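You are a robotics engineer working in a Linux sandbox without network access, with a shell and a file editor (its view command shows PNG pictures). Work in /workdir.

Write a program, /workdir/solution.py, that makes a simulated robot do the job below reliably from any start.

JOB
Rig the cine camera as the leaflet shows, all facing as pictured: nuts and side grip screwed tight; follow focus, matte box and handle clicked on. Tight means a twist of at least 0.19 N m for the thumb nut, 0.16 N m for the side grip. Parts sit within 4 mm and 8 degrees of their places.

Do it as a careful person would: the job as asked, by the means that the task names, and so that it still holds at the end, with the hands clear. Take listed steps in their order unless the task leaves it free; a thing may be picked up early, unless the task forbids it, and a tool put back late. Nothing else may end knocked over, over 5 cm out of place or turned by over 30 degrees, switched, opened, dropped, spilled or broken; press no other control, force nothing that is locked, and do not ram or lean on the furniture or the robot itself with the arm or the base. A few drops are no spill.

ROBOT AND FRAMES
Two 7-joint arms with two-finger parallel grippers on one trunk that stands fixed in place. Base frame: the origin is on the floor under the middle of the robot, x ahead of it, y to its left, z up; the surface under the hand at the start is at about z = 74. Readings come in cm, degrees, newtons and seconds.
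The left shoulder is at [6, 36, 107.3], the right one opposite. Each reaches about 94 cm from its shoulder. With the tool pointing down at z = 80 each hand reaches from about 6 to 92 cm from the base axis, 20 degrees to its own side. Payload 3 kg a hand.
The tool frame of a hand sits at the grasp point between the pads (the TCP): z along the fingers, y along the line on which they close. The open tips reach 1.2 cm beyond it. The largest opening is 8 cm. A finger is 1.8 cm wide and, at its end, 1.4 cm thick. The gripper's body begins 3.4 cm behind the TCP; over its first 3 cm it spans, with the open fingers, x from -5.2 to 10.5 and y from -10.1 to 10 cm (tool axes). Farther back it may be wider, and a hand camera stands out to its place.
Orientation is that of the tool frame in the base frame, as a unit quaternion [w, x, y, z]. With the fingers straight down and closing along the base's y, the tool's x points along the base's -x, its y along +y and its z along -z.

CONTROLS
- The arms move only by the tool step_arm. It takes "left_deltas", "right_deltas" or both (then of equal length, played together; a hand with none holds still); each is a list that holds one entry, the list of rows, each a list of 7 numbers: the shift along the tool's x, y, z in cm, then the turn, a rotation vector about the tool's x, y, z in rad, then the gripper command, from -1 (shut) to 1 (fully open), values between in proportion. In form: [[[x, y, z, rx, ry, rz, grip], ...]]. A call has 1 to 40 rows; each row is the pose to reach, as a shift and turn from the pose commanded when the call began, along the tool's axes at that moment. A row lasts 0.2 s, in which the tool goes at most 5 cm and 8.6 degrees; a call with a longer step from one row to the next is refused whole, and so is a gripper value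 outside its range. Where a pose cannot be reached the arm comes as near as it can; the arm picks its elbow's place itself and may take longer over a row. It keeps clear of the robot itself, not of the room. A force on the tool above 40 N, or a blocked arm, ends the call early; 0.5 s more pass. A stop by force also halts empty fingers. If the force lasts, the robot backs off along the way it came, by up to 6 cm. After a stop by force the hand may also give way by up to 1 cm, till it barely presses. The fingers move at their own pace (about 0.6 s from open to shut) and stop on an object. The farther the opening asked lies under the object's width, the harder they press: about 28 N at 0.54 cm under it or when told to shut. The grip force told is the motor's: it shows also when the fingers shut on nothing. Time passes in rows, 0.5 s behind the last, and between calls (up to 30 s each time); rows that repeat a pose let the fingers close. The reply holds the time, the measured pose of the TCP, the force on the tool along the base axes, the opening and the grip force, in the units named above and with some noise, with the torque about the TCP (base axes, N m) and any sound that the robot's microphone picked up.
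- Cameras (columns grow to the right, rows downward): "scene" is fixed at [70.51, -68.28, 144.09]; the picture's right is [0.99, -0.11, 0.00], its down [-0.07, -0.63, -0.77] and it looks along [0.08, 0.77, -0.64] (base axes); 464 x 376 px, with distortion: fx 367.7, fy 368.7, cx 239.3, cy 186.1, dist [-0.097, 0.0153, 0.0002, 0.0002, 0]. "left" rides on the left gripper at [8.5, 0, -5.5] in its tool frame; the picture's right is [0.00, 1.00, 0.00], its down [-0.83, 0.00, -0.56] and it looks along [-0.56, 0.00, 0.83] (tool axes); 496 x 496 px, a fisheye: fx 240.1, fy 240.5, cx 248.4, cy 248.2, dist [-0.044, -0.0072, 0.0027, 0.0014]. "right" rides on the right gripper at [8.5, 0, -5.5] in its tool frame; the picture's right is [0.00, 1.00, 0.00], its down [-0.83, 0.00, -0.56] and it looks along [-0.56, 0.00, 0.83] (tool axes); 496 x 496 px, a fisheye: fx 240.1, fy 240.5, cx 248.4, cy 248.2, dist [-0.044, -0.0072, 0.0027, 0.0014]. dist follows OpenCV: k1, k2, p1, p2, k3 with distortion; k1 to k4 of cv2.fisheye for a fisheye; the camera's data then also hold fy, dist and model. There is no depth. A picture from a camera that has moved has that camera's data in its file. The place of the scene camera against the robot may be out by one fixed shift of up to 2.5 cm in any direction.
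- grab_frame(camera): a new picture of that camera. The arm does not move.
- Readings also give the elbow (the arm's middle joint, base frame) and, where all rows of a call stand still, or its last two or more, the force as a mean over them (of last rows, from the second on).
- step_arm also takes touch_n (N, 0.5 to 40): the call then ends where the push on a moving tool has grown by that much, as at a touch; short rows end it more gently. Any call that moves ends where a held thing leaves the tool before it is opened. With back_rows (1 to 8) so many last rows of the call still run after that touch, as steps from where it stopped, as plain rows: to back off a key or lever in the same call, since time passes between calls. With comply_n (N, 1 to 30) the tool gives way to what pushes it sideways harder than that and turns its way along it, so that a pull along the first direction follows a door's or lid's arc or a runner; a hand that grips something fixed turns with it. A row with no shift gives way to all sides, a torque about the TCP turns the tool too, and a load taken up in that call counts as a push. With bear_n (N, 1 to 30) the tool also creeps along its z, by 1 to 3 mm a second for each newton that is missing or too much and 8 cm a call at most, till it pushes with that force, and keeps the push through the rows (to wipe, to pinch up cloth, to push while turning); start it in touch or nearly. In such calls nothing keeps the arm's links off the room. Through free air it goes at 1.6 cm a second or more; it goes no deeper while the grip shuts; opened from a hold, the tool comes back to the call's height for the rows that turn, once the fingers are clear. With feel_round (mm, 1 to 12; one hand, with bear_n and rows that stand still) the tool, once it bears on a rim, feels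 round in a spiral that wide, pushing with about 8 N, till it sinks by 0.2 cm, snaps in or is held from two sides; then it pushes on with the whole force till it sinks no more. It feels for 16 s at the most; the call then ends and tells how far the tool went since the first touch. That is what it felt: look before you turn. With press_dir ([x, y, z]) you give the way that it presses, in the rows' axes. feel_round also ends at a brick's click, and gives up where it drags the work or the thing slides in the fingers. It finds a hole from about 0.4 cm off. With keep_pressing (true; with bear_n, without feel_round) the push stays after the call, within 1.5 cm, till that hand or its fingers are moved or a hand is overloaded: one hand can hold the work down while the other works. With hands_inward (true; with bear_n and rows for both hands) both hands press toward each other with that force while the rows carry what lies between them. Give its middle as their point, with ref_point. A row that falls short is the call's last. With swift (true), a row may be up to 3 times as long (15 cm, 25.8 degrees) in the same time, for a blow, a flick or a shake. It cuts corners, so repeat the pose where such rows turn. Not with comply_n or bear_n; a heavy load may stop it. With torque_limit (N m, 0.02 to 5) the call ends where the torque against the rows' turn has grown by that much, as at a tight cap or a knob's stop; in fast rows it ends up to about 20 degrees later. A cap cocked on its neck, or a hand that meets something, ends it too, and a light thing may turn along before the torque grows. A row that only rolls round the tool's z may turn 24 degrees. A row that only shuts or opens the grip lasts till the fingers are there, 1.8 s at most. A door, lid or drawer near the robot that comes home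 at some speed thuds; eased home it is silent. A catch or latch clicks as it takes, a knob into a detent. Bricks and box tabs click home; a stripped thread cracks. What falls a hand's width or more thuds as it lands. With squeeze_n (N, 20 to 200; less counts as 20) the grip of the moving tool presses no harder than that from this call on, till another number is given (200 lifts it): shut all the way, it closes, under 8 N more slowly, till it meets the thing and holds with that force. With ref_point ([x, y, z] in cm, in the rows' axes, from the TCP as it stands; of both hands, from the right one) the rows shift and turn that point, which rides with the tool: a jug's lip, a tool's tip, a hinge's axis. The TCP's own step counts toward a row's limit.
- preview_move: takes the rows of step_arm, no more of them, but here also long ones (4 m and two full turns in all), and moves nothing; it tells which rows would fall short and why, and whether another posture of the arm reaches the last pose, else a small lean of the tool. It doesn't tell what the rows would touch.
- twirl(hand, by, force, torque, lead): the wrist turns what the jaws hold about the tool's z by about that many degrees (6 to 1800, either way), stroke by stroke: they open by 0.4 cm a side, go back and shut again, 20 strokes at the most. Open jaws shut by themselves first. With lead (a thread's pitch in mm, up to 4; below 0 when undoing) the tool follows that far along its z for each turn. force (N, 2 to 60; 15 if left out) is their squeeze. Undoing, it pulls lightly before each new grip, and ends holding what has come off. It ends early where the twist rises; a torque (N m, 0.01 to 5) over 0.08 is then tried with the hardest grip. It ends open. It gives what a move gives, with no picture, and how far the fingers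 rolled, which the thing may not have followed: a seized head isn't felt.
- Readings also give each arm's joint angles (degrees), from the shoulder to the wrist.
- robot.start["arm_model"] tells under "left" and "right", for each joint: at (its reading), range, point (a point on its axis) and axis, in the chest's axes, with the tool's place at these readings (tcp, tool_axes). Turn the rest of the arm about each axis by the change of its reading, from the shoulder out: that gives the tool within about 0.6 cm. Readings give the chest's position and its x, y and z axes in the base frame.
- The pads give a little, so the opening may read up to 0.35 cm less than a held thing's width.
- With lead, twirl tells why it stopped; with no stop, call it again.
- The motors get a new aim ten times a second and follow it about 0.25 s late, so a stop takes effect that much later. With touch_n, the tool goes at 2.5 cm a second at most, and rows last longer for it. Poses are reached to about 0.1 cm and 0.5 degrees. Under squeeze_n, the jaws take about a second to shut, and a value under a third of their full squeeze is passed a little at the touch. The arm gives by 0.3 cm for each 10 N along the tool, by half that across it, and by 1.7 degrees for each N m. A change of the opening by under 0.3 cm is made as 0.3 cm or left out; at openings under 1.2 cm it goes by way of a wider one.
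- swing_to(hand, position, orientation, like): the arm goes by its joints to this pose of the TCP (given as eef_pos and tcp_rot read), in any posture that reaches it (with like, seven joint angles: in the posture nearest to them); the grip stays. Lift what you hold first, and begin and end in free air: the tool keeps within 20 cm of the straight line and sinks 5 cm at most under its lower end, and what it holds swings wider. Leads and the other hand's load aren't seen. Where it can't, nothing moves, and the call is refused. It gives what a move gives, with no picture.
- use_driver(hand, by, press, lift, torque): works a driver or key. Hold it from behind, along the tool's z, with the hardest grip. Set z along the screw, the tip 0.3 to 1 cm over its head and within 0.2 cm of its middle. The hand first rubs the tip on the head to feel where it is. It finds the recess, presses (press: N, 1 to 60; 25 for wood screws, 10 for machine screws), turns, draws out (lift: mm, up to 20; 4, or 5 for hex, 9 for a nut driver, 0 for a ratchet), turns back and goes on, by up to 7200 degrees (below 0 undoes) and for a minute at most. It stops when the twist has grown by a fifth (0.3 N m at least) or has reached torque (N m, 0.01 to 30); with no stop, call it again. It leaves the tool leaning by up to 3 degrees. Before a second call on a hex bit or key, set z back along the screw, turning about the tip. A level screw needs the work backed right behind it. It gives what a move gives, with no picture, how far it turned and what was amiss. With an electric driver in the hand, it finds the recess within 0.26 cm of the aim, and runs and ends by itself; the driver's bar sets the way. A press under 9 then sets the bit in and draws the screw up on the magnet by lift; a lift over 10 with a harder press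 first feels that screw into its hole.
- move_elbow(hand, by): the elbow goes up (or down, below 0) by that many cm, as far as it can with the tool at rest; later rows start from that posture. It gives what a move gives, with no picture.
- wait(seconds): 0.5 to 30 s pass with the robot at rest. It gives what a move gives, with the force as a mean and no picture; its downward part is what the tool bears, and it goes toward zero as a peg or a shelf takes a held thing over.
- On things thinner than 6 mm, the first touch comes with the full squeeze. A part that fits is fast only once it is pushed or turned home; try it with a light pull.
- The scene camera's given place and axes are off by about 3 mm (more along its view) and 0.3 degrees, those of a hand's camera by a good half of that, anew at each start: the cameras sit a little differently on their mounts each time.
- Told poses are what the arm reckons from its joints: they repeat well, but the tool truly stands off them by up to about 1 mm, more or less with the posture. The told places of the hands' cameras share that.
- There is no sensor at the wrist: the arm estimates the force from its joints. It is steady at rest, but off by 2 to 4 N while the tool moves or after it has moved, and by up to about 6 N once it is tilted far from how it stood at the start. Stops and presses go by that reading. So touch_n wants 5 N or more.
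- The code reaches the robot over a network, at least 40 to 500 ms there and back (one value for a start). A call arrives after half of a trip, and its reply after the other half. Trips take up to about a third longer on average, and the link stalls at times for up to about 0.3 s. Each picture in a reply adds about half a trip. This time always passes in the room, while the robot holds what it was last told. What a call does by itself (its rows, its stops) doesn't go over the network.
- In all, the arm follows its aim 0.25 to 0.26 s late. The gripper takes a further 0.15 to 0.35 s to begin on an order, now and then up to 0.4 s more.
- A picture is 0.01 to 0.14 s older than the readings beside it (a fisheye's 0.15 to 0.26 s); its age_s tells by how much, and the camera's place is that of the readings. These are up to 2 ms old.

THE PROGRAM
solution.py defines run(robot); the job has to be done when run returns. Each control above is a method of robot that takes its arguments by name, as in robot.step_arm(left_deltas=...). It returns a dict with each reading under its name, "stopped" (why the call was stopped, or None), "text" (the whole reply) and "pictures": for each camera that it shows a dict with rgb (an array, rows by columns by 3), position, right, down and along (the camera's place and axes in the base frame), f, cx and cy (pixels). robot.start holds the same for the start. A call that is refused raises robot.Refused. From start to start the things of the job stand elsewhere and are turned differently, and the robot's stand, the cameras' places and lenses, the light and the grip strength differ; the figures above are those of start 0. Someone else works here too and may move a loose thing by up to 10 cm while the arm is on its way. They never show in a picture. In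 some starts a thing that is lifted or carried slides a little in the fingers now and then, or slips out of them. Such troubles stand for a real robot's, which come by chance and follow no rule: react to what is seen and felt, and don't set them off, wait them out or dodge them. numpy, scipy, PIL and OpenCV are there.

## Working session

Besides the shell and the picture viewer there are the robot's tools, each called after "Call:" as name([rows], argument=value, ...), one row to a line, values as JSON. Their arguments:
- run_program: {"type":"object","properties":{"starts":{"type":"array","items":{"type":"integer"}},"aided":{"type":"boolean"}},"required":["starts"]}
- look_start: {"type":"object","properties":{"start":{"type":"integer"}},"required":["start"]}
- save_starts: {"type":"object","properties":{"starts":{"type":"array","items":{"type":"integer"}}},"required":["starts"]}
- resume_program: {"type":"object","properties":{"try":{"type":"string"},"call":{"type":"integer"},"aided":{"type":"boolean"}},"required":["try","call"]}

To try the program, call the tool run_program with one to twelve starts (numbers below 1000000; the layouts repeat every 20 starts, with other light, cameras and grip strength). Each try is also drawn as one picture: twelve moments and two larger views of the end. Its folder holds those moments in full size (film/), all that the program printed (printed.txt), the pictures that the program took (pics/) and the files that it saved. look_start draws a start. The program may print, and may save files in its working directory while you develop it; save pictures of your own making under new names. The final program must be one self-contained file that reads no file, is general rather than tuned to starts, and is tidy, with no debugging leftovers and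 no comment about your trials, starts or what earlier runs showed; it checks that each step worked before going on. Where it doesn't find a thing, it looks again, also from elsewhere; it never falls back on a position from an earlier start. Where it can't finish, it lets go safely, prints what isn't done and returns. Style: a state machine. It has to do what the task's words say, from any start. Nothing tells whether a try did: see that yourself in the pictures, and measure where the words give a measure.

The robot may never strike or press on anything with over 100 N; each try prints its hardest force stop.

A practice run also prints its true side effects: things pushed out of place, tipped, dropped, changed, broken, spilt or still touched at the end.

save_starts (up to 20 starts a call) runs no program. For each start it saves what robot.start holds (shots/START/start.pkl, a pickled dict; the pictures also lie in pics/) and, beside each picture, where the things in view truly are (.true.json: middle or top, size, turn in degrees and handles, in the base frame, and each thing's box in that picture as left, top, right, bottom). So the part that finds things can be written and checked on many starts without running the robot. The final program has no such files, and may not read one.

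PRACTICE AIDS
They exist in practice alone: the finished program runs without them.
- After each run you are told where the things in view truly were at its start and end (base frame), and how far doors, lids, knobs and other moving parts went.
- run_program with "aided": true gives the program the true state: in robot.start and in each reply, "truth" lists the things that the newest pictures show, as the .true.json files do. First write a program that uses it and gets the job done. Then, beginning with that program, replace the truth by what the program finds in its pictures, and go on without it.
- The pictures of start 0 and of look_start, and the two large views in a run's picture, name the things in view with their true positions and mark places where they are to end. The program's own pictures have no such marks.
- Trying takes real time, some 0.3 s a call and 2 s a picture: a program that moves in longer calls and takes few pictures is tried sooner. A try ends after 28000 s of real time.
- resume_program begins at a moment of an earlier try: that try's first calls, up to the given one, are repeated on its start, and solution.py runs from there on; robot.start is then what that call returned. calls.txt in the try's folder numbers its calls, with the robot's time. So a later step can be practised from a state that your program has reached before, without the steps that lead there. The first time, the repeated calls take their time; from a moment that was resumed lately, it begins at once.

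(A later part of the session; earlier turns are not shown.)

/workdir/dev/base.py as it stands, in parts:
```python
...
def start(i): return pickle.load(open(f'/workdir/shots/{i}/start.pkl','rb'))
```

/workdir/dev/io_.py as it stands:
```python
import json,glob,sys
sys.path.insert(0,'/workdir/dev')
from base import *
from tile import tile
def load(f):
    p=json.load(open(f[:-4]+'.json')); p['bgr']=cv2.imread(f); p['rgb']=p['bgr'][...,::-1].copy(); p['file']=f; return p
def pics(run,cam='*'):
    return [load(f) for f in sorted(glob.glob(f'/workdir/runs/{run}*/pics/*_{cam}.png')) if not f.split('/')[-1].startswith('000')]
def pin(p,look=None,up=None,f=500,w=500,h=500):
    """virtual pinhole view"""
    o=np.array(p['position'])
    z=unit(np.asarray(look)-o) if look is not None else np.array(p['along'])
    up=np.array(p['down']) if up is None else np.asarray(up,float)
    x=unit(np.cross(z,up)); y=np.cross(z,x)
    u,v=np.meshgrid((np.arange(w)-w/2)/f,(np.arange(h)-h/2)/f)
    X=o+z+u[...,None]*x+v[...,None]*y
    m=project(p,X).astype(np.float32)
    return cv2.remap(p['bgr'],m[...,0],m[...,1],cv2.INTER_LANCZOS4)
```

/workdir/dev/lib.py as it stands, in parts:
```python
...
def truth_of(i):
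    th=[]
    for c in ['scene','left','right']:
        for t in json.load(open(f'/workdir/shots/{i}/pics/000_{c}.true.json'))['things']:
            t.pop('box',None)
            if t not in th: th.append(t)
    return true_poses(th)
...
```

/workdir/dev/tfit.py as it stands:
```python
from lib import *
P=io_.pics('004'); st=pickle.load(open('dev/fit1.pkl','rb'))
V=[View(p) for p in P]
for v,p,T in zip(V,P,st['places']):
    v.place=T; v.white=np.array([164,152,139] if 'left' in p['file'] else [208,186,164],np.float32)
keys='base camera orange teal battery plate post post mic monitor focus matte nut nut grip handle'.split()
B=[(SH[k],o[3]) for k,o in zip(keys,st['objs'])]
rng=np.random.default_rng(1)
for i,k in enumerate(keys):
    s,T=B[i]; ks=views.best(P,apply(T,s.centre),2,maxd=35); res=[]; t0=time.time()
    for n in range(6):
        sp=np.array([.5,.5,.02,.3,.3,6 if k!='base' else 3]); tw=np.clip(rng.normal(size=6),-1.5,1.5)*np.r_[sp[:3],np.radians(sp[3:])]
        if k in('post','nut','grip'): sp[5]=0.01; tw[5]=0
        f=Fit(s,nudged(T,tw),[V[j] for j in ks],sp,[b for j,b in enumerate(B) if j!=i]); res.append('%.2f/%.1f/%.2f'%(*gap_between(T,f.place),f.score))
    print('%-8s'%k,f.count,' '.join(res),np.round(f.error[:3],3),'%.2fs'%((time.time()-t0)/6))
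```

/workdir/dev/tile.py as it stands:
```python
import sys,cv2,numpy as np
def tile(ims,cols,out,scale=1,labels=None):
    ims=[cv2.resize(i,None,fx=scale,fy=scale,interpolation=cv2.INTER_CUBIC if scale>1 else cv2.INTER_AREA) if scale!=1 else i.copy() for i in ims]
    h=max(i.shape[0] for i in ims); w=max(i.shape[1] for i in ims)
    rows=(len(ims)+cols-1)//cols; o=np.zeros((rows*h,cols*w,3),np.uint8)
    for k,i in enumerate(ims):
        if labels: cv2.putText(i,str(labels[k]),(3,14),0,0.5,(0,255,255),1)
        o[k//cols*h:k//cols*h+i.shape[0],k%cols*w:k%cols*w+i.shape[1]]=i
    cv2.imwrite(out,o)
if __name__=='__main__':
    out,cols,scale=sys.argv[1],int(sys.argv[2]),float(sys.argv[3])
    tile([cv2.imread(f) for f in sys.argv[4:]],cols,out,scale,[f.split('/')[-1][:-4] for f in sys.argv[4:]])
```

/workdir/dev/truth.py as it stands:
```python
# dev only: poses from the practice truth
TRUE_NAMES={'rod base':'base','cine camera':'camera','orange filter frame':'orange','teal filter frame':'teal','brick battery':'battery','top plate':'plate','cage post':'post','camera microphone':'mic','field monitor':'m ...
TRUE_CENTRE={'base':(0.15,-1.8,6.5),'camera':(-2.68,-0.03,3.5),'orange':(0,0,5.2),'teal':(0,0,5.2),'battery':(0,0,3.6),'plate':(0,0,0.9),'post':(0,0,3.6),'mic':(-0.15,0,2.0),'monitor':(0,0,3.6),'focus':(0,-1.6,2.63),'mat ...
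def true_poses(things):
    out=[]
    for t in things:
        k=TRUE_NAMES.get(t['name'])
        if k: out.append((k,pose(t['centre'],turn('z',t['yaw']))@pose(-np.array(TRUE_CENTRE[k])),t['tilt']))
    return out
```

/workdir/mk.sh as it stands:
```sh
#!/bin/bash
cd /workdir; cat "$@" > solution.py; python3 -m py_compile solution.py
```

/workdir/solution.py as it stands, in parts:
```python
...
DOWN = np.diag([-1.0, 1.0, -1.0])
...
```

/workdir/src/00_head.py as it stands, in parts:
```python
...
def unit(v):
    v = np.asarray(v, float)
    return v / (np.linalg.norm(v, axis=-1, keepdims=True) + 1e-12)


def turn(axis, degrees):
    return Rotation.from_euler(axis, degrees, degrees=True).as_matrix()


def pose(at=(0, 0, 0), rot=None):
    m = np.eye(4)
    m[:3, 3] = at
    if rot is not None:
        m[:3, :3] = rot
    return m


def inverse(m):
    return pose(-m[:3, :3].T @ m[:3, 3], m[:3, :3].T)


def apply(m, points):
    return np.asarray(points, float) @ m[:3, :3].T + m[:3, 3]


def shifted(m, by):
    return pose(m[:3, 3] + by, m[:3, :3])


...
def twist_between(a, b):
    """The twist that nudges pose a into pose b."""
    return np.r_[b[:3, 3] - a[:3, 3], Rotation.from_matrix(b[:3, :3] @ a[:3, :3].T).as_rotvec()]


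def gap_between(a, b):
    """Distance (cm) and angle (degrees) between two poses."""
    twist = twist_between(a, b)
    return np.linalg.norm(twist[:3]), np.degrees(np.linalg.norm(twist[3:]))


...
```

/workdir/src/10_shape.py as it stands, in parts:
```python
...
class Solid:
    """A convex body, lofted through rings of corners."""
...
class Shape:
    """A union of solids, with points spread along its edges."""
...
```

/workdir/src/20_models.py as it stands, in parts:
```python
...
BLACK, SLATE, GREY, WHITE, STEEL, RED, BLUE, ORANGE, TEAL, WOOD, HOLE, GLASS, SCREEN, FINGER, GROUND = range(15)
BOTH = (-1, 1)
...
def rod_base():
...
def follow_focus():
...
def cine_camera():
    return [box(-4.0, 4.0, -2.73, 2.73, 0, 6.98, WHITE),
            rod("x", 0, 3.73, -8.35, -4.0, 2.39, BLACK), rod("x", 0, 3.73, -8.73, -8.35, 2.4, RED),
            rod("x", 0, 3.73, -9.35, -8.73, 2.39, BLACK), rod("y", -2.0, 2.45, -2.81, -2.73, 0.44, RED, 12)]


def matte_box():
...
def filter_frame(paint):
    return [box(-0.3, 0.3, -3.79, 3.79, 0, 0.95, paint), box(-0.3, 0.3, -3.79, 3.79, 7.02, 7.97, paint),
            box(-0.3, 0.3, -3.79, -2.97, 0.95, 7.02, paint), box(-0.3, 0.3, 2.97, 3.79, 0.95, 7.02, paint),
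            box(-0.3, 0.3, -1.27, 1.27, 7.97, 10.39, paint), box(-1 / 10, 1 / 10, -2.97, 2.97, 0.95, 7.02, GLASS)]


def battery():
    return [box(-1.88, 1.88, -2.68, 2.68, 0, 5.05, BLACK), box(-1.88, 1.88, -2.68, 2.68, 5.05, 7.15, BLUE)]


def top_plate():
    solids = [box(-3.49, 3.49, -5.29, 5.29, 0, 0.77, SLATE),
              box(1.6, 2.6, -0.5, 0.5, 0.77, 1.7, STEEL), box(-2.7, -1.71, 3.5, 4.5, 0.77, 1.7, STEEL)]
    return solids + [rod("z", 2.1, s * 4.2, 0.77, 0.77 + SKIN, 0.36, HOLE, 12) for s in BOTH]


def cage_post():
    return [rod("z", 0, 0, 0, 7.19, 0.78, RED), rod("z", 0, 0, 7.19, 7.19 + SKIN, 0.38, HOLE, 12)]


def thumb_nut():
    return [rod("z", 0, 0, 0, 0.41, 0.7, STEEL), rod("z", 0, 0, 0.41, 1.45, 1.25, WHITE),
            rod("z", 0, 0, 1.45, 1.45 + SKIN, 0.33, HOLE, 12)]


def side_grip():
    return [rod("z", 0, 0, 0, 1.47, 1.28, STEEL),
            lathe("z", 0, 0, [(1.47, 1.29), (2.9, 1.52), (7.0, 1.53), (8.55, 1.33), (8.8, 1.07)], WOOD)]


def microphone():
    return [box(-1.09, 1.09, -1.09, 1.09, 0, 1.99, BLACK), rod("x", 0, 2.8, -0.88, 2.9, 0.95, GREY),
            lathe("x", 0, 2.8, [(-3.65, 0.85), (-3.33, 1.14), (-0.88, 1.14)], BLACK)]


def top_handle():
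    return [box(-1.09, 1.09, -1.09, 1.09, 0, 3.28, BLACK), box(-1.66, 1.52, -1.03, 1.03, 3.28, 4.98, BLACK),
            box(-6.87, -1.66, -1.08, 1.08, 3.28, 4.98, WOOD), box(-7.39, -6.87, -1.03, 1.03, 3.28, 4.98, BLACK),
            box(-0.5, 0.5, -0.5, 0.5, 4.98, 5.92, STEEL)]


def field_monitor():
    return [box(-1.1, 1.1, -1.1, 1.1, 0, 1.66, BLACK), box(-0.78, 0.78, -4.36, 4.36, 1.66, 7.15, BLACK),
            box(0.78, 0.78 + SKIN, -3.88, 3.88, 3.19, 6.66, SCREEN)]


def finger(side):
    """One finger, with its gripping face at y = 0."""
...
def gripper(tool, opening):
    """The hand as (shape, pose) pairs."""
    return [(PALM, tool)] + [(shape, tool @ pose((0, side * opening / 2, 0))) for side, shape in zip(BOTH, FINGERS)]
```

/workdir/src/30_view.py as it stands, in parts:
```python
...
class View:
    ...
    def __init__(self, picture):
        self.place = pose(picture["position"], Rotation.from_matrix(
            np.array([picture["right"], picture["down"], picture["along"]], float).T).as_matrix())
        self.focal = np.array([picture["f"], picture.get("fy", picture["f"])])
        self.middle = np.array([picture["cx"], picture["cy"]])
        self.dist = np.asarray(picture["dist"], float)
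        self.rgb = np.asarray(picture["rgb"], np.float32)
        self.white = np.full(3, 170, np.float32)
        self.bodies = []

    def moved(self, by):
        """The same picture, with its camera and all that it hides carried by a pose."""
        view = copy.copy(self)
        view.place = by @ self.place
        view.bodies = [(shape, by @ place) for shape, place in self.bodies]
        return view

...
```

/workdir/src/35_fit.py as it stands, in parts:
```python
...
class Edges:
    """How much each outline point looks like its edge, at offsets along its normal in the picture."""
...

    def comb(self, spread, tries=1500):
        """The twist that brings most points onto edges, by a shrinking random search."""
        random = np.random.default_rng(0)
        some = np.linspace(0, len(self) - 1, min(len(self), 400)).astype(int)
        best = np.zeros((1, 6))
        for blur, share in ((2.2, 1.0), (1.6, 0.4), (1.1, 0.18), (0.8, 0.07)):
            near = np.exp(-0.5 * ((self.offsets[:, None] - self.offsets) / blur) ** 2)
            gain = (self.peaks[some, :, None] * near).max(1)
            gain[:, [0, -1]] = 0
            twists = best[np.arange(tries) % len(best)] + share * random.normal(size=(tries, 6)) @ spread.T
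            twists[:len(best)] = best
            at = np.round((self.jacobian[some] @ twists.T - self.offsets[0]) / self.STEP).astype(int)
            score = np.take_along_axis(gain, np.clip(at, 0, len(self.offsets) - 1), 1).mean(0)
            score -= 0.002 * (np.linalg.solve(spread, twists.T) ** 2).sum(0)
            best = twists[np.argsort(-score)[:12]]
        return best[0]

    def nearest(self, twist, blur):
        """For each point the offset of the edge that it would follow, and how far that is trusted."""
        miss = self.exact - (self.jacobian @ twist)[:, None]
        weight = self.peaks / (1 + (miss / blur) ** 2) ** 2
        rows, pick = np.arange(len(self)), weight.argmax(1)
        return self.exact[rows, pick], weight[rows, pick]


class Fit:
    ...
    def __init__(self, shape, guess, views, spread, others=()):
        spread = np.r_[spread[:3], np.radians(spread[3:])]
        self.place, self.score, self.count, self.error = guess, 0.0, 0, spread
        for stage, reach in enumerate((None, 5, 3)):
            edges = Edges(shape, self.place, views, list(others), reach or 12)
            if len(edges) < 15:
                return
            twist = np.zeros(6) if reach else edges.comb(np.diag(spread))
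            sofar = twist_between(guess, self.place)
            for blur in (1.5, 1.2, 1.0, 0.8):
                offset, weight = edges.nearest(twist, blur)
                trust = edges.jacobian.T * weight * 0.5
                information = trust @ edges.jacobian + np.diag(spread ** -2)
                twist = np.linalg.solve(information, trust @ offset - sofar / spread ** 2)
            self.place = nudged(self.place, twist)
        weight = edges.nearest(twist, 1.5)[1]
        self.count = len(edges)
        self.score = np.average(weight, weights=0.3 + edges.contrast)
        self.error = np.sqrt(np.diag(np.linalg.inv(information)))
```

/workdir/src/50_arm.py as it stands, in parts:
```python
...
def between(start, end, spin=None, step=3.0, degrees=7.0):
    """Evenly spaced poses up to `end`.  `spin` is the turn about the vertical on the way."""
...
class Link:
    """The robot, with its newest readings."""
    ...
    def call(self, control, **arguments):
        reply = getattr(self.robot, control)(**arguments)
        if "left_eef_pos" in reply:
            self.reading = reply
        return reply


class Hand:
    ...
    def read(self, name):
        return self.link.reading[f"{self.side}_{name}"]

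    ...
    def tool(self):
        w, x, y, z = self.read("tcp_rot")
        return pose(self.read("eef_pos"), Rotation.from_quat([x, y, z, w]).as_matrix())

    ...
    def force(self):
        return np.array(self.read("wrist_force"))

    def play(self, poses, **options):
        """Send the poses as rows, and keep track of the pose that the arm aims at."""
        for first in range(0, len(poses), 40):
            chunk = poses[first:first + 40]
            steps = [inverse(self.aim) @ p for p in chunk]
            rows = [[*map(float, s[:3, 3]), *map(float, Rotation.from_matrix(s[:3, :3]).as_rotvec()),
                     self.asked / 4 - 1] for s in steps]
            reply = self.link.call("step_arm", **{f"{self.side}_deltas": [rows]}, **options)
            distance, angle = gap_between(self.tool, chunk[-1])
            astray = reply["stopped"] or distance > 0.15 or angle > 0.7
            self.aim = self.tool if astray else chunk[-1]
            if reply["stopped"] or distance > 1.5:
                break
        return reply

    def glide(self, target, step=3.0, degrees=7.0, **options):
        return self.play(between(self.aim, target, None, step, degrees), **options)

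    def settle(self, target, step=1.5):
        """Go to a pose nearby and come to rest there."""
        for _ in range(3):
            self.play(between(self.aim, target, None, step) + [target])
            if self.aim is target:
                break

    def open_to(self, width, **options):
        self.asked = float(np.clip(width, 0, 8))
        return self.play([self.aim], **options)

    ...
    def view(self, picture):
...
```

```bash
cd /workdir; python3 - <<'E'
s=open('src/35_fit.py').read()
a=s.index('    def comb('); b=s.index('    def nearest(')
s=s[:a]+'''    def comb(self, spread, tries=1200):
        """The twist that brings most points onto edges, by a shrinking random search."""
        random = np.random.default_rng(0)
        some = np.linspace(0, len(self) - 1, min(len(self), 400)).astype(int)
        peaks, best = self.peaks[some], np.zeros((1, 6))
        for share in (1.0, 0.45, 0.2, 0.08):
            blur = (0.6 + share * self.offsets[-1] / 8) / self.STEP
            gain = peaks.copy()
            for k in range(1, int(2.5 * blur) + 1):
                fade = np.exp(-0.5 * (k / blur) ** 2)
                gain[:, k:] = np.maximum(gain[:, k:], fade * peaks[:, :-k])
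                gain[:, :-k] = np.maximum(gain[:, :-k], fade * peaks[:, k:])
            gain[:, [0, -1]] = 0
            twists = best[np.arange(tries) % len(best)] + share * random.normal(size=(tries, 6)) * spread
            twists[:len(best)] = best
            at = np.round((self.jacobian[some] @ twists.T - self.offsets[0]) / self.STEP).astype(int)
            score = np.take_along_axis(gain, np.clip(at, 0, len(self.offsets) - 1), 1).mean(0)
            best = twists[np.argsort(0.002 * ((twists / spread) ** 2).sum(1) - score)[:16]]
        return best[0]

'''+s[b:]
a=s.index('        self.place, self.score, self.count'); b=s.index('            sofar =')
s=s[:a]+'''        self.place, self.score, self.count, self.error = guess, 0.0, 0, spread
        nearest = min(np.linalg.norm(view.place[:3, 3] - apply(guess, shape.centre)) for view in views)
        doubt = 240 / nearest * (spread[:3].max() + 0.5 * shape.radius * spread[3:].max())
        for share in (1.0, 0.4, 0, 0) if doubt > 3 else (1.0, 0):
            edges = Edges(shape, self.place, views, list(others), min(36, round(3 + 2 * share * doubt)))
            if len(edges) < 15:
                return
            twist = edges.comb(share * spread) if share else np.zeros(6)
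'''+s[b:]
open('src/35_fit.py','w').write(s)
E
python3 dev/tfit.py
```

```text
base     800 0.02/0.2/0.62 0.01/0.1/0.62 0.02/0.1/0.61 0.02/0.2/0.62 0.02/0.2/0.63 0.01/0.1/0.60 [0.013 0.012 0.013] 0.16s
camera   646 0.09/0.3/0.59 0.09/0.2/0.59 0.10/0.3/0.59 0.10/0.4/0.59 0.09/0.3/0.59 0.08/0.2/0.58 [0.019 0.014 0.017] 0.12s
orange   744 0.02/0.3/0.51 0.02/0.3/0.50 0.03/0.3/0.51 0.03/0.4/0.51 0.04/0.2/0.51 0.02/0.3/0.50 [0.019 0.012 0.015] 0.14s
teal     755 0.04/0.2/0.49 0.04/0.3/0.49 0.04/0.2/0.49 0.04/0.3/0.49 0.03/0.3/0.49 0.04/0.2/0.49 [0.019 0.013 0.013] 0.14s
battery  477 0.03/0.2/0.54 0.07/0.3/0.54 0.05/0.3/0.55 0.04/0.5/0.53 0.02/0.2/0.54 0.03/0.4/0.54 [0.035 0.015 0.015] 0.09s
plate    616 0.02/0.1/0.75 0.02/0.1/0.75 0.01/0.2/0.75 0.01/0.1/0.74 0.02/0.1/0.75 0.02/0.2/0.75 [0.006 0.008 0.01 ] 0.12s
post     150 0.02/0.1/0.77 0.04/0.3/0.75 0.02/0.1/0.77 0.02/0.1/0.76 0.04/0.4/0.76 0.02/0.1/0.77 [0.022 0.022 0.014] 0.03s
post     212 0.03/0.4/0.62 0.05/0.4/0.63 0.02/0.2/0.63 0.06/0.4/0.63 0.04/0.3/0.64 0.04/0.2/0.64 [0.023 0.016 0.011] 0.05s
mic      269 0.02/0.3/0.61 0.02/0.4/0.62 0.02/0.3/0.62 0.01/0.3/0.61 0.03/0.5/0.62 0.02/0.4/0.61 [0.015 0.018 0.016] 0.05s
monitor  502 0.04/0.1/0.71 0.05/0.3/0.70 0.04/0.2/0.71 0.05/0.2/0.70 0.05/0.3/0.70 0.05/0.4/0.70 [0.028 0.013 0.015] 0.10s
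focus    625 0.03/0.2/0.57 0.02/0.2/0.57 0.04/0.4/0.58 0.03/0.4/0.57 0.02/0.3/0.57 0.02/0.3/0.57 [0.013 0.017 0.014] 0.12s
matte    800 0.06/0.2/0.64 0.07/0.2/0.65 0.07/0.2/0.65 0.04/0.2/0.63 0.05/0.2/0.65 0.05/0.2/0.64 [0.018 0.021 0.011] 0.16s
nut      97 0.03/0.2/0.67 0.03/0.3/0.67 0.04/0.2/0.67 0.03/0.3/0.68 0.04/0.6/0.65 0.04/0.1/0.68 [0.027 0.016 0.018] 0.03s
nut      172 0.02/0.2/0.76 0.02/0.1/0.77 0.04/0.4/0.76 0.01/0.4/0.77 0.02/0.1/0.76 0.02/0.6/0.77 [0.016 0.013 0.012] 0.03s
grip     288 0.02/0.1/0.64 0.01/0.3/0.63 0.02/0.2/0.63 0.02/0.1/0.63 0.01/0.2/0.63 0.03/0.3/0.63 [0.02  0.015 0.01 ] 0.06s
handle   505 0.02/0.2/0.68 0.02/0.2/0.68 0.01/0.3/0.68 0.02/0.4/0.67 0.02/0.3/0.68 0.01/0.2/0.68 [0.018 0.013 0.011] 0.11s
```

```bash
cd /workdir; cat > dev/x.py <<'E'

SH=dict(base=rod_base(),focus=follow_focus(),camera=cine_camera(),matte=matte_box(),orange=filter_frame(ORANGE),teal=filter_frame(TEAL),battery=battery(),plate=top_plate(),post=cage_post(),nut=thumb_nut(),grip=side_grip(),mic=microphone(),handle=top_handle(),monitor=field_monitor())
SH={k:Shape(v) for k,v in SH.items()}
def say(tag,H,r=None):
    r=r or H.link.reading
    extra=[l for l in r['text'].split('\n') if not l.startswith(('left','right','chest','t:'))]
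    print(tag,np.round(H.tool[:3,3],2),'F',H.force,'T',H.read('ft_torque'),'w',H.opening,H.read('gripper_force'),r['stopped'] or '',extra or '',flush=True)
def top(at,yaw,tilt=0): return pose(at,turn('z',yaw)@turn('y',-tilt)@DOWN)
def setup(robot):
    global link,L,R
    if 'arm_model' not in robot.start: robot.start['arm_model']=ARM
    link=Link(robot); L=Hand(link,'left'); R=Hand(link,'right')
    for H in (L,R):
        if H.read('gripper_force')>10: H.asked=0
        else: H.asked=H.opening
def tr(*names):
    r=link.call('grab_frame',camera='scene')
    for t in r['truth']:
        if t['name'] in names: print('   truth',{k:v for k,v in t.items() if k not in('box','size')})
    return r['truth']
def look(H):
    v=H.look(); v.white=np.array([164,152,139] if H is L else [208,186,164],np.float32)
    v.bodies=gripper(L.tool,L.opening)+gripper(R.tool,R.opening); return v
def pp(tag,T):
    e=Rotation.from_matrix(T[:3,:3]).as_euler('xyz',degrees=True); print('  ',tag,np.round(T[:3,3],2),np.round(e,1),flush=True)
def wait(s=1): return link.call('wait',seconds=s)
def up(H,z): H.glide(pose((*H.aim[:2,3],z),H.aim[:3,:3]))
def goto(H,T,z=100,spin=None):
    up(H,z); H.play(between(H.aim,pose((*T[:2,3],z),T[:3,:3]),spin)); H.glide(shifted(T,[0,0,.6])); H.settle(T)
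def eye(at,target,roll):
    """tool pose whose camera is at `at`, looking at target; roll = horizontal direction of the fingers' side"""
    z=unit(np.array(target,float)-at); d=np.array([np.cos(np.radians(roll)),np.sin(np.radians(roll)),0]); x=unit(np.cross(d,z)); y=np.cross(z,x)
    return pose(at,np.c_[x,y,z])@inverse(Hand.MOUNT)
E
python3 - <<'E'
import pickle
S=pickle.load(open('/workdir/shots/14/start.pkl','rb'))
open('/workdir/dev/x.py','a').write('ARM=%r\n'%S['arm_model'])
print({k:(S[k]) for k in S if k.endswith(('pos','angles'))})
E
cat > dev/e5.py <<'E'
def run(robot):
    setup(robot)
    R.glide(top((45,-38,104),0))
    B=pose((53.77,-4.42,74),turn('z',82.4))
    g=top(apply(B,(0.8,0,3.97+0.08+1.2)),82.4)
    L.open_to(7.6); goto(L,g); say('at',L)
    L.open_to(0); wait(); say('closed',L)
    for y in (40,0,-45,-90):
        L.glide(top((52,-5.3,g[2,3]),y),1,4); say('turned %d'%y,L)
    wait(); say('rest',L); tr('rod base')
    L.glide(shifted(L.aim,[2,0,0]),.5); say('shifted',L); wait(); say('rest',L); tr('rod base')
    L.open_to(7.6); up(L,97); L.settle(L.aim); v1=look(L)
    L.glide(top((58,4,95),0)); L.settle(L.aim); v2=look(L)
    t=[x for x in true_poses(tr('rod base')) if x[0]=='base'][0][1]
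    for vs in ([v1],[v2],[v1,v2]):
        f=Fit(SH['base'],t,vs,np.array([.3,.3,.2,.5,.5,2])); pp('base %.2f'%f.score,f.place)
E
./mk.sh src/*.py dev/truth.py dev/x.py dev/e5.py
```

```text
{'left_eef_pos': [64.67, 13.85, 109.77], 'left_joint angles': [16.1, 12.9, 5.0, 97.7, -1.2, 69.4, 21.5], 'right_eef_pos': [54.6, -42.3, 108.11], 'right_joint angles': [-7.5, -10.2, 0.1, 128.7, 0.0, 61.5, -7.4]}
```

Call:
run_program(starts=[14], aided=true)

```text
start 14: the program ran to its end; ended at 37 s after 25 calls; force stops 3, the hardest at 40 N; side effects: none; picture: runs/007_start14/film.png
truly, at the start (base frame, cm): rod base middle [55.6, -4.5, 80.5], turned 82.0 degrees; cine camera middle [65.5, 21.3, 77.9], turned -90.0 degrees; orange filter frame middle [50.0, 29.5, 79.6], turned -90.0 degrees; teal filter frame middle [50.0, 34.0, 79.6], turned -90.0 degrees; brick battery middle [54.0, 17.2, 78.0], turned -90.0 degrees; top plate middle [50.5, -46.3, 76.0], turned -73.0 degrees; cage post middle [56.5, -27.0, 78.0], turned -90.0 degrees; cage post middle [56.5, -32.0, 78.0], turned -90.0 degrees; camera microphone middle [62.0, -33.6, 76.4], turned -90.0 degrees; field monitor middle [64.5, -43.0, 78.0], turned -90.0 degrees; follow focus middle [50.9, 23.0, 77.0], turned -90.0 degrees; matte box middle [63.0, 33.2, 79.7], turned 83.0 degrees; thumb nut middle [46.5, -27.0, 75.1], turned 90.0 degrees; thumb nut middle [46.5, -32.5, 75.1], turned 90.0 degrees; side grip middle [51.5, -29.5, 78.8], turned 90.0 degrees; top handle middle [67.5, -29.0, 77.4], turned -90.0 degrees
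truly, at the end (base frame, cm): rod base middle [59.6, -7.0, 80.5], turned 57.0 degrees; cine camera middle [65.5, 21.3, 77.9], turned -90.0 degrees; orange filter frame middle [50.0, 29.5, 79.6], turned -90.0 degrees; teal filter frame middle [50.0, 34.0, 79.6], turned -90.0 degrees; brick battery middle [54.0, 17.2, 78.0], turned -90.0 degrees; top plate middle [50.5, -46.3, 76.0], turned -73.0 degrees; cage post middle [56.5, -27.0, 78.0], turned -90.0 degrees; cage post middle [56.5, -32.0, 78.0], turned -90.0 degrees; camera microphone middle [62.0, -33.6, 76.4], turned -90.0 degrees; field monitor middle [64.5, -43.0, 78.0], turned -90.0 degrees; follow focus middle [50.9, 23.0, 77.0], turned -90.0 degrees; matte box middle [63.0, 33.2, 79.7], turned 83.0 degrees; thumb nut middle [46.5, -27.0, 75.1], turned 90.0 degrees; thumb nut middle [46.5, -32.5, 75.1], turned 90.0 degrees; side grip middle [51.5, -29.5, 78.8], turned 90.0 degrees; top handle middle [67.5, -29.0, 77.4], turned -90.0 degrees
at [53.92 -3.71 79.3 ] F [-0.6  0.1  0.6] T [0.12, 0.08, -0.03] w 7.6 0.1  
closed [53.88 -3.66 79.29] F [-0.4 -0.3  0.7] T [0.32, 0.13, 0.0] w 6.49 29.9  
turned 40 [52.1  -5.1  79.26] F [-0.9  7.3  1.5] T [0.05, -0.13, 0.86] w 7.42 29.9  
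turned 0 [50.8  -6.04 79.3 ] F [-6.2 -2.9  0. ] T [0.29, -0.38, 0.1] w 0.0 21.4 stopped in row 6 (left hand): the force on the tool passed its limit at 40 N (the readings are from after the stop); the commanded pose is now the measured one ['stops so far: 1, the hardest at 40 N', 'stopped in row 6 (left hand): the force on the tool passed its limit at 40 N (the readings are from after the stop); the commanded pose is now the measured one']
turned -45 [51.06 -5.66 79.27] F [-1.3  0.5 -0.2] T [0.09, -0.08, -0.01] w 0.0 21.4 stopped in row 8 (left hand): the force on the tool passed its limit at 40 N (the readings are from after the stop); the commanded pose is now the measured one ['stops so far: 2, the hardest at 40 N', 'stopped in row 8 (left hand): the force on the tool passed its limit at 40 N (the readings are from after the stop); the commanded pose is now the measured one']
turned -90 [51.02 -5.49 79.25] F [-1.7  0.9 -0.7] T [0.04, -0.09, -0.04] w 0.0 21.5 stopped in row 7 (left hand): the force on the tool passed its limit at 40 N (the readings are from after the stop); the commanded pose is now the measured one ['stops so far: 3, the hardest at 40 N', 'stopped in row 7 (left hand): the force on the tool passed its limit at 40 N (the readings are from after the stop); the commanded pose is now the measured one']
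rest [51.   -5.5  79.24] F [-1.3  0.6 -0.8] T [0.03, -0.04, 0.01] w 0.0 21.1  ['stops so far: 3, the hardest at 40 N']
   truth {'name': 'rod base', 'centre': [58.5, -6.8, 80.5], 'yaw': 61.0, 'tilt': 0, 'foot_top_z': [74.0, 87.1]}
shifted [52.75 -5.51 79.31] F [-12.6   2.1   3.7] T [0.15, -0.68, 0.68] w 0.0 20.9  ['stops so far: 3, the hardest at 40 N']
rest [52.74 -5.5  79.3 ] F [-13.4   2.9   4.1] T [0.15, -0.75, 0.74] w 0.0 21.1  ['stops so far: 3, the hardest at 40 N']
   truth {'name': 'rod base', 'centre': [59.5, -7.0, 80.5], 'yaw': 57.0, 'tilt': 0, 'foot_top_z': [74.0, 87.1]}
   truth {'name': 'rod base', 'centre': [59.6, -7.0, 80.5], 'yaw': 57.0, 'tilt': 0, 'foot_top_z': [74.0, 87.1]}
   base 0.51 [58.08 -6.27 73.83] [-0.   0.2 56.9]
   base 0.50 [58.16 -6.22 73.73] [-0.1 -0.  56.9]
   base 0.51 [58.15 -6.25 73.72] [-0.1  0.  56.9]
```

```bash
cd /workdir; cat > dev/e5.py <<'E'
def run(robot):
    setup(robot)
    R.glide(top((45,-38,104),0))
    B=pose((53.77,-4.42,74),turn('z',82.4))
    g=top(apply(B,(2.45,0,3.97+0.05+1.2)),82.4-90)
    L.open_to(4.4); goto(L,shifted(g,[0,0,.5])); say('at',L)
    L.glide(shifted(g,[0,0,-.5]),.1,touch_n=5); say('touch',L)
    L.settle(g); say('back',L)
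    L.open_to(8); wait(); say('opened',L)
    g=shifted(g,[0,0,1.3]); L.glide(g,.3); wait(); say('lifted',L); tr('rod base')
    for y in (40,0,-45,-90):
        L.glide(top((54,-5.3-2.45*(y<-60),g[2,3]),y-90),1,4); say('turned %d'%y,L)
    wait(); say('rest',L); tr('rod base')
    L.glide(shifted(L.aim,[0,0,-1.3]),.3); say('down',L); wait(); say('rest',L); tr('rod base')
    L.open_to(4.4); up(L,97); L.settle(L.aim); v1=look(L)
    L.glide(top((58,4,95),-90)); L.settle(L.aim); v2=look(L)
    t=[x for x in true_poses(tr('rod base')) if x[0]=='base'][0][1]
    for vs in ([v1],[v2],[v1,v2]):
        f=Fit(SH['base'],t,vs,np.array([.3,.3,.2,.5,.5,2])); pp('base %.2f'%f.score,f.place)
E
./mk.sh src/*.py dev/truth.py dev/x.py dev/e5.py
```

```text
(no output)
```

Call:
run_program(starts=[14], aided=true)

```text
start 14: the program ran to its end; ended at 49 s after 30 calls; force stops 0; side effects: none; picture: runs/008_start14/film.png
truly, at the start (base frame, cm): rod base middle [55.6, -4.5, 80.5], turned 82.0 degrees; cine camera middle [65.5, 21.3, 77.9], turned -90.0 degrees; orange filter frame middle [50.0, 29.5, 79.6], turned -90.0 degrees; teal filter frame middle [50.0, 34.0, 79.6], turned -90.0 degrees; brick battery middle [54.0, 17.2, 78.0], turned -90.0 degrees; top plate middle [50.5, -46.3, 76.0], turned -73.0 degrees; cage post middle [56.5, -27.0, 78.0], turned -90.0 degrees; cage post middle [56.5, -32.0, 78.0], turned -90.0 degrees; camera microphone middle [62.0, -33.6, 76.4], turned -90.0 degrees; field monitor middle [64.5, -43.0, 78.0], turned -90.0 degrees; follow focus middle [50.9, 23.0, 77.0], turned -90.0 degrees; matte box middle [63.0, 33.2, 79.7], turned 83.0 degrees; thumb nut middle [46.5, -27.0, 75.1], turned 90.0 degrees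; thumb nut middle [46.5, -32.5, 75.1], turned 90.0 degrees; side grip middle [51.5, -29.5, 78.8], turned 90.0 degrees; top handle middle [67.5, -29.0, 77.4], turned -90.0 degrees
truly, at the end (base frame, cm): rod base middle [52.1, -5.5, 80.5], turned -90.0 degrees; cine camera middle [65.5, 21.3, 77.9], turned -90.0 degrees; orange filter frame middle [50.0, 29.5, 79.6], turned -90.0 degrees; teal filter frame middle [50.0, 34.0, 79.6], turned -90.0 degrees; brick battery middle [54.0, 17.2, 78.0], turned -90.0 degrees; top plate middle [50.5, -46.3, 76.0], turned -73.0 degrees; cage post middle [56.5, -27.0, 78.0], turned -90.0 degrees; cage post middle [56.5, -32.0, 78.0], turned -90.0 degrees; camera microphone middle [62.0, -33.6, 76.4], turned -90.0 degrees; field monitor middle [64.5, -43.0, 78.0], turned -90.0 degrees; follow focus middle [50.9, 23.0, 77.0], turned -90.0 degrees; matte box middle [63.0, 33.2, 79.7], turned 83.0 degrees; thumb nut middle [46.5, -27.0, 75.1], turned 90.0 degrees; thumb nut middle [46.5, -32.5, 75.1], turned 90.0 degrees; side grip middle [51.5, -29.5, 78.8], turned 90.0 degrees; top handle middle [67.5, -29.0, 77.4], turned -90.0 degrees
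at [54.12 -2.05 79.75] F [-0.9  0.3  0.5] T [-0.04, -0.08, -0.01] w 4.4 0.1  
touch [54.14 -2.06 79.24] F [-1.1  0.7  0.1] T [0.03, 0.03, -0.03] w 4.4 0.1 stopped in row 8 (left hand): the force on the tool changed by as much as was asked; the commanded pose now lies on the row's line, as far along as the tool got ["stopped in row 8 (left hand): the force on the tool changed by as much as was asked; the commanded pose now lies on the row's line, as far along as the tool got"]
back [54.1  -1.94 79.24] F [-1.3  0.5  0.3] T [0.06, 0.01, -0.03] w 4.4 0.0  
opened [54.1  -1.94 79.24] F [-1.2  0.6  0.4] T [0.06, 0.03, -0.03] w 5.25 0.0  
lifted [54.04 -1.93 79.93] F [ -1.2   0.2 -19.7] T [-0.03, -0.07, -0.07] w 5.25 0.2  
   truth {'name': 'rod base', 'centre': [55.6, -4.4, 81.2], 'yaw': 82.0, 'tilt': 0, 'foot_top_z': [74.6, 87.9]}
turned 40 [54.09 -5.34 80.62] F [ -1.5   0.2 -18.8] T [-0.08, 0.01, 0.01] w 5.25 0.1  
turned 0 [54.02 -5.31 80.62] F [ -1.6   0.2 -18.5] T [0.08, 0.03, 0.03] w 5.25 0.1  
turned -45 [54.02 -5.32 80.66] F [ -0.5   0.2 -20.6] T [0.22, 0.04, -0.02] w 5.25 0.1  
turned -90 [54.07 -7.78 80.63] F [ -1.1   0.4 -18.6] T [0.19, -0.1, -0.08] w 5.25 0.1  
rest [54.05 -7.79 80.63] F [ -1.2   0.2 -18.6] T [0.2, -0.11, -0.09] w 5.25 0.1  
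   truth {'name': 'rod base', 'centre': [52.2, -5.6, 81.9], 'yaw': -90.0, 'tilt': 1, 'foot_top_z': [75.3, 88.6]}
down [54.08 -7.79 79.35] F [  0.1   0.3 -18.5] T [0.2, -0.03, 0.04] w 5.25 0.0  
rest [54.09 -7.8  79.35] F [  0.1   0.2 -18.4] T [0.18, -0.02, 0.02] w 5.25 0.1  
   truth {'name': 'rod base', 'centre': [52.2, -5.6, 80.7], 'yaw': -90.0, 'tilt': 0, 'foot_top_z': [74.0, 87.3]}
   truth {'name': 'rod base', 'centre': [52.1, -5.5, 80.5], 'yaw': -90.0, 'tilt': 0, 'foot_top_z': [74.0, 87.1]}
   base 0.53 [53.78 -5.2  73.82] [ -0.2   0.1 -90. ]
   base 0.53 [53.88 -5.45 73.76] [  0.1  -0.  -90. ]
   base 0.46 [53.84 -5.23 73.93] [  0.1   0.1 -90.1]
```

```bash
cd /workdir; cat > dev/tmount.py <<'E'
from lib import *
class FakeLink:
    def __init__(s,S): s.reading=S
def jaws(opening):
    out=[]
    for side in BOTH:
        for s in finger(side)[:3]:
            out.append(Solid((s.corners+[0,side*opening/2,0]).reshape(2,4,3),s.paint))
    return Shape(out,0.1)
O=pickle.load(open('dev/col1.pkl','rb')); W={(o[0],o[1]):o[2] for o in O}
E0=[];E1=[]
for i in range(20):
    S=io_.start(i); tr=truth_of(i)
    for side in('left','right'):
        H=Hand(FakeLink(S),side); v=H.view(S['pictures'][side]); v.white=W[i,side]
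        f=Fit(jaws(H.opening),np.eye(4),[v.moved(inverse(v.tool))],np.array([.2,.2,.2,.17,.17,.17]))
        res=[]
        for cal in (0,1):
            if cal: H.mount=inverse(f.place)@H.MOUNT; v=H.view(S['pictures'][side]); v.white=W[i,side]
            e=[]
            for k,T,t in tr:
                c=apply(T,SH[k].centre); d=c-v.place[:3,3]
                if t>1 or k in('plate','matte') or unit(d)@v.place[:3,2]<0.8 or np.linalg.norm(d)>50: continue
                g=Fit(SH[k],T,[v],np.array([.3,.3,.001,.01,.01,.5]),[(SH[a],b) for a,b,_ in tr if b is not T]+gripper(v.tool,8))
                if g.score>0.35: e.append(g.place[:2,3]-T[:2,3])
            res.append(np.mean(e,0) if e else np.zeros(2)*np.nan)
        E0.append(res[0]);E1.append(res[1])
        print(i,side,'%.2f'%f.score,np.round(twist_between(np.eye(4),f.place)*[1,1,1,57,57,57],2),np.round(f.error[:3],3),np.round(res[0],2),np.round(res[1],2),len(e))
print(np.nanmean(E0,0),np.nanstd(E0,0),np.nanmean(E1,0),np.nanstd(E1,0))
E
python3 dev/tmount.py
```

```text
0 left 0.61 [ 0.1   0.01  0.01 -0.06 -0.03  0.03] [0.011 0.009 0.011] [-0.28  0.05] [-0.19  0.01] 6
0 right 0.59 [ 0.    0.03  0.02 -0.04 -0.02  0.03] [0.012 0.009 0.011] [ 0.01 -0.08] [ 0.   -0.11] 8
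1 left 0.59 [ 0.11 -0.02 -0.3   0.03 -0.03 -0.02] [0.012 0.009 0.01 ] [-0.11  0.03] [-0.11 -0.  ] 5
1 right 0.51 [ 0.05  0.05  0.02 -0.05 -0.02  0.05] [0.014 0.01  0.011] [-0.07 -0.09] [-0.06 -0.15] 8
2 left 0.55 [ 0.04 -0.03  0.01 -0.08 -0.03  0.04] [0.012 0.009 0.011] [-0.04  0.06] [-0.02  0.04] 3
2 right 0.60 [-0.26  0.14  0.34  0.   -0.01  0.01] [0.013 0.009 0.011] [-0.01  0.02] [-0.03 -0.06] 9
3 left 0.60 [ 0.09 -0.02 -0.19  0.04 -0.03 -0.03] [0.012 0.009 0.01 ] [ 0.02 -0.04] [-0.02 -0.04] 4
3 right 0.46 [ 0.31  0.09 -0.04 -0.   -0.02  0.02] [0.014 0.01  0.011] [-0.22  0.05] [-0.01 -0.07] 9
4 left 0.58 [ 0.18 -0.24 -0.21 -0.06 -0.02  0.04] [0.012 0.009 0.011] [-0.23 -0.28] [-0.16 -0.12] 6
4 right 0.49 [ 0.08  0.05  0.14  0.03 -0.01 -0.04] [0.014 0.01  0.012] [-0.1  -0.06] [ 0.07 -0.08] 7
5 left 0.50 [ 0.1  -0.13 -0.33  0.16 -0.02 -0.08] [0.013 0.009 0.011] [-0.09 -0.33] [-0.06 -0.13] 2
5 right 0.54 [-0.1  -0.07  0.33 -0.07 -0.03  0.06] [0.013 0.009 0.012] [-0.08 -0.16] [-0.1  -0.06] 6
6 left 0.56 [ 0.08 -0.02  0.04 -0.01 -0.03 -0.  ] [0.012 0.009 0.011] [-0.1  -0.09] [-0.03 -0.07] 2
6 right 0.54 [-0.26 -0.02  0.15  0.01 -0.01 -0.01] [0.013 0.009 0.011] [ 0.1  -0.08] [-0.1  -0.05] 8
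7 left 0.57 [ 0.26 -0.23 -0.29  0.08 -0.02 -0.02] [0.012 0.009 0.01 ] [-0.2  -0.35] [-0.05 -0.14] 6
7 right 0.61 [-0.09  0.02  0.    0.   -0.02  0.01] [0.012 0.009 0.011] [-0.01 -0.08] [-0.1  -0.09] 8
8 left 0.55 [-0.07 -0.08  0.23 -0.02 -0.03  0.02] [0.012 0.009 0.011] [-0.17 -0.24] [-0.17 -0.11] 4
8 right 0.48 [ 0.19 -0.14 -0.18 -0.02 -0.01  0.02] [0.013 0.01  0.011] [-0.2  -0.18] [-0.09 -0.12] 5
9 left 0.59 [ 0.05  0.28 -0.07 -0.06 -0.03  0.03] [0.012 0.009 0.011] [-0.17  0.32] [-0.15  0.  ] 3
9 right 0.50 [ 0.38  0.14 -0.16 -0.14 -0.02  0.08] [0.013 0.01  0.011] [-0.35  0.12] [-0.04 -0.11] 5
10 left 0.60 [ 0.1  -0.08  0.07  0.03 -0.04 -0.01] [0.012 0.009 0.011] [-0.21 -0.16] [-0.09 -0.05] 6
10 right 0.53 [ 0.08 -0.15 -0.14  0.01 -0.03  0.  ] [0.013 0.01  0.011] [-0.02 -0.25] [-0.03 -0.12] 8
11 left 0.59 [-0.24 -0.11  0.07  0.02 -0.02 -0.  ] [0.012 0.009 0.011] [ 0.12 -0.2 ] [-0.08 -0.07] 4
11 right 0.52 [-0.12  0.06  0.14 -0.04 -0.01  0.03] [0.014 0.009 0.012] [-0.09  0.02] [-0.18 -0.04] 8
12 left 0.62 [-0.04 -0.32  0.16  0.08 -0.02 -0.03] [0.012 0.009 0.011] [-0.21 -0.38] [-0.15  0.02] 5
12 right 0.60 [ 0.07 -0.09 -0.13 -0.04 -0.01  0.03] [0.012 0.009 0.01 ] [-0.07 -0.23] [-0.12 -0.16] 9
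13 left 0.52 [ 0.27 -0.21 -0.25 -0.05 -0.03  0.04] [0.012 0.009 0.011] [-0.28 -0.09] [-0.07  0.06] 2
13 right 0.55 [ 0.08 -0.1   0.3   0.03 -0.02 -0.01] [0.013 0.009 0.012] [-0.24 -0.19] [-0.07 -0.06] 8
14 left 0.51 [-0.16 -0.06  0.14 -0.01 -0.02  0.01] [0.013 0.009 0.012] [ 0.08 -0.12] [-0.06 -0.05] 1
14 right 0.59 [-0.05  0.08 -0.02  0.03 -0.02 -0.01] [0.012 0.009 0.011] [ 0.03 -0.03] [-0.03 -0.09] 7
15 left 0.54 [ 0.11 -0.04 -0.18  0.05 -0.02 -0.04] [0.012 0.009 0.011] [-0.21 -0.13] [-0.2  -0.12] 4
15 right 0.50 [-0.11 -0.16  0.27  0.01 -0.02 -0.  ] [0.014 0.009 0.012] [ 0.08 -0.28] [ 0.05 -0.12] 7
16 left 0.57 [ 0.1   0.   -0.02 -0.01 -0.02  0.01] [0.012 0.009 0.011] [-0.22  0.1 ] [-0.14  0.08] 4
16 right 0.55 [-0.04 -0.04  0.07 -0.01 -0.03  0.02] [0.013 0.009 0.011] [-0.02 -0.08] [-0.04 -0.04] 8
17 left 0.56 [-0.07 -0.    0.22  0.02 -0.03 -0.01] [0.013 0.009 0.011] [-0.2  -0.13] [-0.17 -0.05] 4
17 right 0.58 [-0.32 -0.3   0.53  0.11 -0.02 -0.06] [0.013 0.009 0.012] [-0.08 -0.5 ] [-0.14 -0.16] 8
18 left 0.59 [ 0.06 -0.02 -0.13  0.06 -0.04 -0.04] [0.012 0.009 0.011] [-0.06 -0.04] [-0.12 -0.04] 3
18 right 0.56 [ 0.02 -0.   -0.01 -0.12 -0.02  0.07] [0.012 0.009 0.011] [ 0.04 -0.12] [ 0.02 -0.15] 7
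19 left 0.57 [-0.11 -0.11  0.1   0.02 -0.01 -0.  ] [0.012 0.009 0.011] [-0.11 -0.28] [-0.18 -0.13] 4
19 right 0.53 [-0.02  0.05 -0.18  0.01 -0.02  0.  ] [0.013 0.009 0.011] [ 0.17 -0.04] [ 0.05 -0.1 ] 8
[-0.09528842 -0.11350471] [0.12230681 0.15302305] [-0.0792766  -0.07050884] [0.06966602 0.05905293]
```

```bash
cd /workdir; sed -i 's/self.middle = np.array(\[picture\["cx"\], picture\["cy"\]\])/self.middle = np.array([picture["cx"], picture["cy"]]) - 0.5/' src/30_view.py; python3 dev/tmount.py > /tmp/o.txt; tail -1 /tmp/o.txt; head -40 /tmp/o.txt | tr -d '[]' | awk '{x+=$4;y+=$5;z+=$6;xx+=$4*$4;yy+=$5*$5;zz+=$6*$6} END{print x/40,y/40,z/40,sqrt(xx/40),sqrt(yy/40),sqrt(zz/40)}'; python3 -c "
import pickle; S=pickle.load(open('/workdir/shots/3/start.pkl','rb')); print({k:v for k,v in S['pictures']['left'].items() if k!='rgb'}, S['left_eef_pos'])"
```

```text
[-0.01278752 -0.02798171] [0.12533398 0.15245848] [-0.02189497 -0.02155932] [0.07154831 0.05922813]
0.0065 -0.019 -0.00425 0.154208 0.119352 0.193255
{'position': array([ 39.97,   1.43, 104.88]), 'right': array([-2.3e-03,  1.0e+00, -6.0e-04]), 'down': array([0.827 , 0.0023, 0.5622]), 'along': array([ 5.622e-01,  8.000e-04, -8.270e-01]), 'f': 240.1, 'cx': 248.4, 'cy': 248.2, 'fy': 240.5, 'dist': array([-0.044 , -0.0072,  0.0027,  0.0014]), 'model': 'fisheye', 'age_s': 0.186} [48.51, 1.47, 99.33]
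```

```bash
cd /workdir; cat > /tmp/c.py <<'E'
exec(open('/workdir/dev/tmount.py').read().split('O=pickle')[0])
S=io_.start(14); out={}
for side,w in (('left',[164,152,139]),('right',[208,186,164])):
    H=Hand(FakeLink(S),side); v=H.view(S['pictures'][side]); v.white=np.array(w,np.float32)
    f=Fit(jaws(H.opening),np.eye(4),[v.moved(inverse(v.tool))],np.array([.2,.2,.2,.17,.17,.17])); out[side]=np.round(inverse(f.place)@H.MOUNT,5).tolist()
open('/workdir/dev/x.py','a').write('MOUNTS=%r\n'%out)
E
cd dev; python3 /tmp/c.py 2>&1 || (cd /workdir; PYTHONPATH=dev python3 /tmp/c.py); cd /workdir
python3 - <<'E'
s=open('/workdir/dev/x.py').read()
s=s.replace("    for H in (L,R):\n","    for H in (L,R):\n        H.mount=np.array(MOUNTS[H.side])\n")
open('/workdir/dev/x.py','w').write(s)
s=open('/workdir/src/50_arm.py').read()
s=s.replace('''            distance, angle = gap_between(self.tool, chunk[-1])
            astray = reply["stopped"] or distance > 0.15 or angle > 0.7
''','''            distance, angle = gap_between(self.tool, chunk[-1])
            astray = reply["stopped"] or "commanded pose" in reply["text"]
''')
open('/workdir/src/50_arm.py','w').write(s)
E
cat >> dev/x.py <<'E'
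def refit(tag,k,T,vs,sp=(.3,.3,.2,.5,.5,2),others=(),rel=None):
    f=Fit(SH[k],T,vs,np.array(sp),others); pp('%s %s s%.2f n%d'%(tag,k,f.score,f.count),f.place if rel is None else inverse(rel)@f.place); return f.place
def push(H,dist,step=.1,tag='push',**o):
    """go down in small calls and log force"""
    a=H.aim
    for i in range(1,int(round(dist/step))+1):
        T=shifted(a,[0,0,-i*step]); r=H.play([T,T],**o); say('%s %.2f'%(tag,i*step),H,r)
        if r['stopped'] or 'click' in r['text'] or abs(H.force[2])>33: break
E
cat > dev/e6.py <<'E'
def run(robot):
    setup(robot)
    R.glide(top((45,-30,100),0)); R.glide(eye((37,-14,88),(54,-2,77),90-35)); R.settle(R.aim)
    v1=look(L); v2=look(R)
    B=pose((53.9,-5.35,74),turn('z',-90))
    refit('L','base',B,[v1]); refit('R','base',B,[v2]); B=refit('both','base',B,[v1,v2])
    F=pose((52.52,23.02,74.4),turn('z',-90))
    g=F@top((0,-5.13,3.9),0)@np.eye(4)
    g=top(g[:3,3],90-180)
    L.open_to(7); goto(L,g); say('at',L); L.open_to(0); say('closed',L)
    up(L,100); wait(); say('lifted',L); look(L)
    rel=inverse(g)@F
    t=B@pose((-4.74,0,5))@inverse(rel); goto(L,t); say('hover',L)
    vs=[look(L),look(R)]; B=refit('hover','base',B,vs,others=[(SH['focus'],L.tool@rel)]); P=refit('hover','focus',L.tool@rel,vs,(.2,.2,.2,3,3,3),[(SH['base'],B)],rel=B)
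    rel=inverse(L.tool)@P; pp('rel',rel)
    L.settle(B@pose((-4.74,0,3.6))@inverse(rel)); say('above',L)
    push(L,2.0,.15)
    vs=[look(L),look(R)]; refit('end','focus',L.tool@rel,vs,(.2,.2,.4,6,3,3),[(SH['base'],B)],rel=B); tr('follow focus')
E
./mk.sh src/*.py dev/truth.py dev/x.py dev/e6.py; tail -3 runs/008_start14/calls.txt
```

```text
Traceback (most recent call last):
  File "/tmp/c.py", line 1, in <module>
    exec(open('/workdir/dev/tmount.py').read().split('O=pickle')[0])
    ~~~~^^^^^^^^^^^^^^^^^^^^^^^^^^^^^^^^^^^^^^^^^^^^^^^^^^^^^^^^^^^^
  File "<string>", line 1, in <module>
ModuleNotFoundError: No module named 'lib'
28 48.5 s step_arm
29 48.6 s grab_frame
30 48.8 s grab_frameTraceback (most recent call last):
  File "/tmp/c.py", line 1, in <module>
    exec(open('/workdir/dev/tmount.py').read().split('O=pickle')[0])
    ~~~~^^^^^^^^^^^^^^^^^^^^^^^^^^^^^^^^^^^^^^^^^^^^^^^^^^^^^^^^^^^^
  File "<string>", line 1, in <module>
  File "/workdir/dev/lib.py", line 3, in <module>
    import io_, views
  File "/workdir/dev/io_.py", line 3, in <module>
    from base import *
  File "/workdir/dev/base.py", line 1, in <module>
    import numpy as np, cv2, pickle
ModuleNotFoundError: No module named 'cv2'
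```

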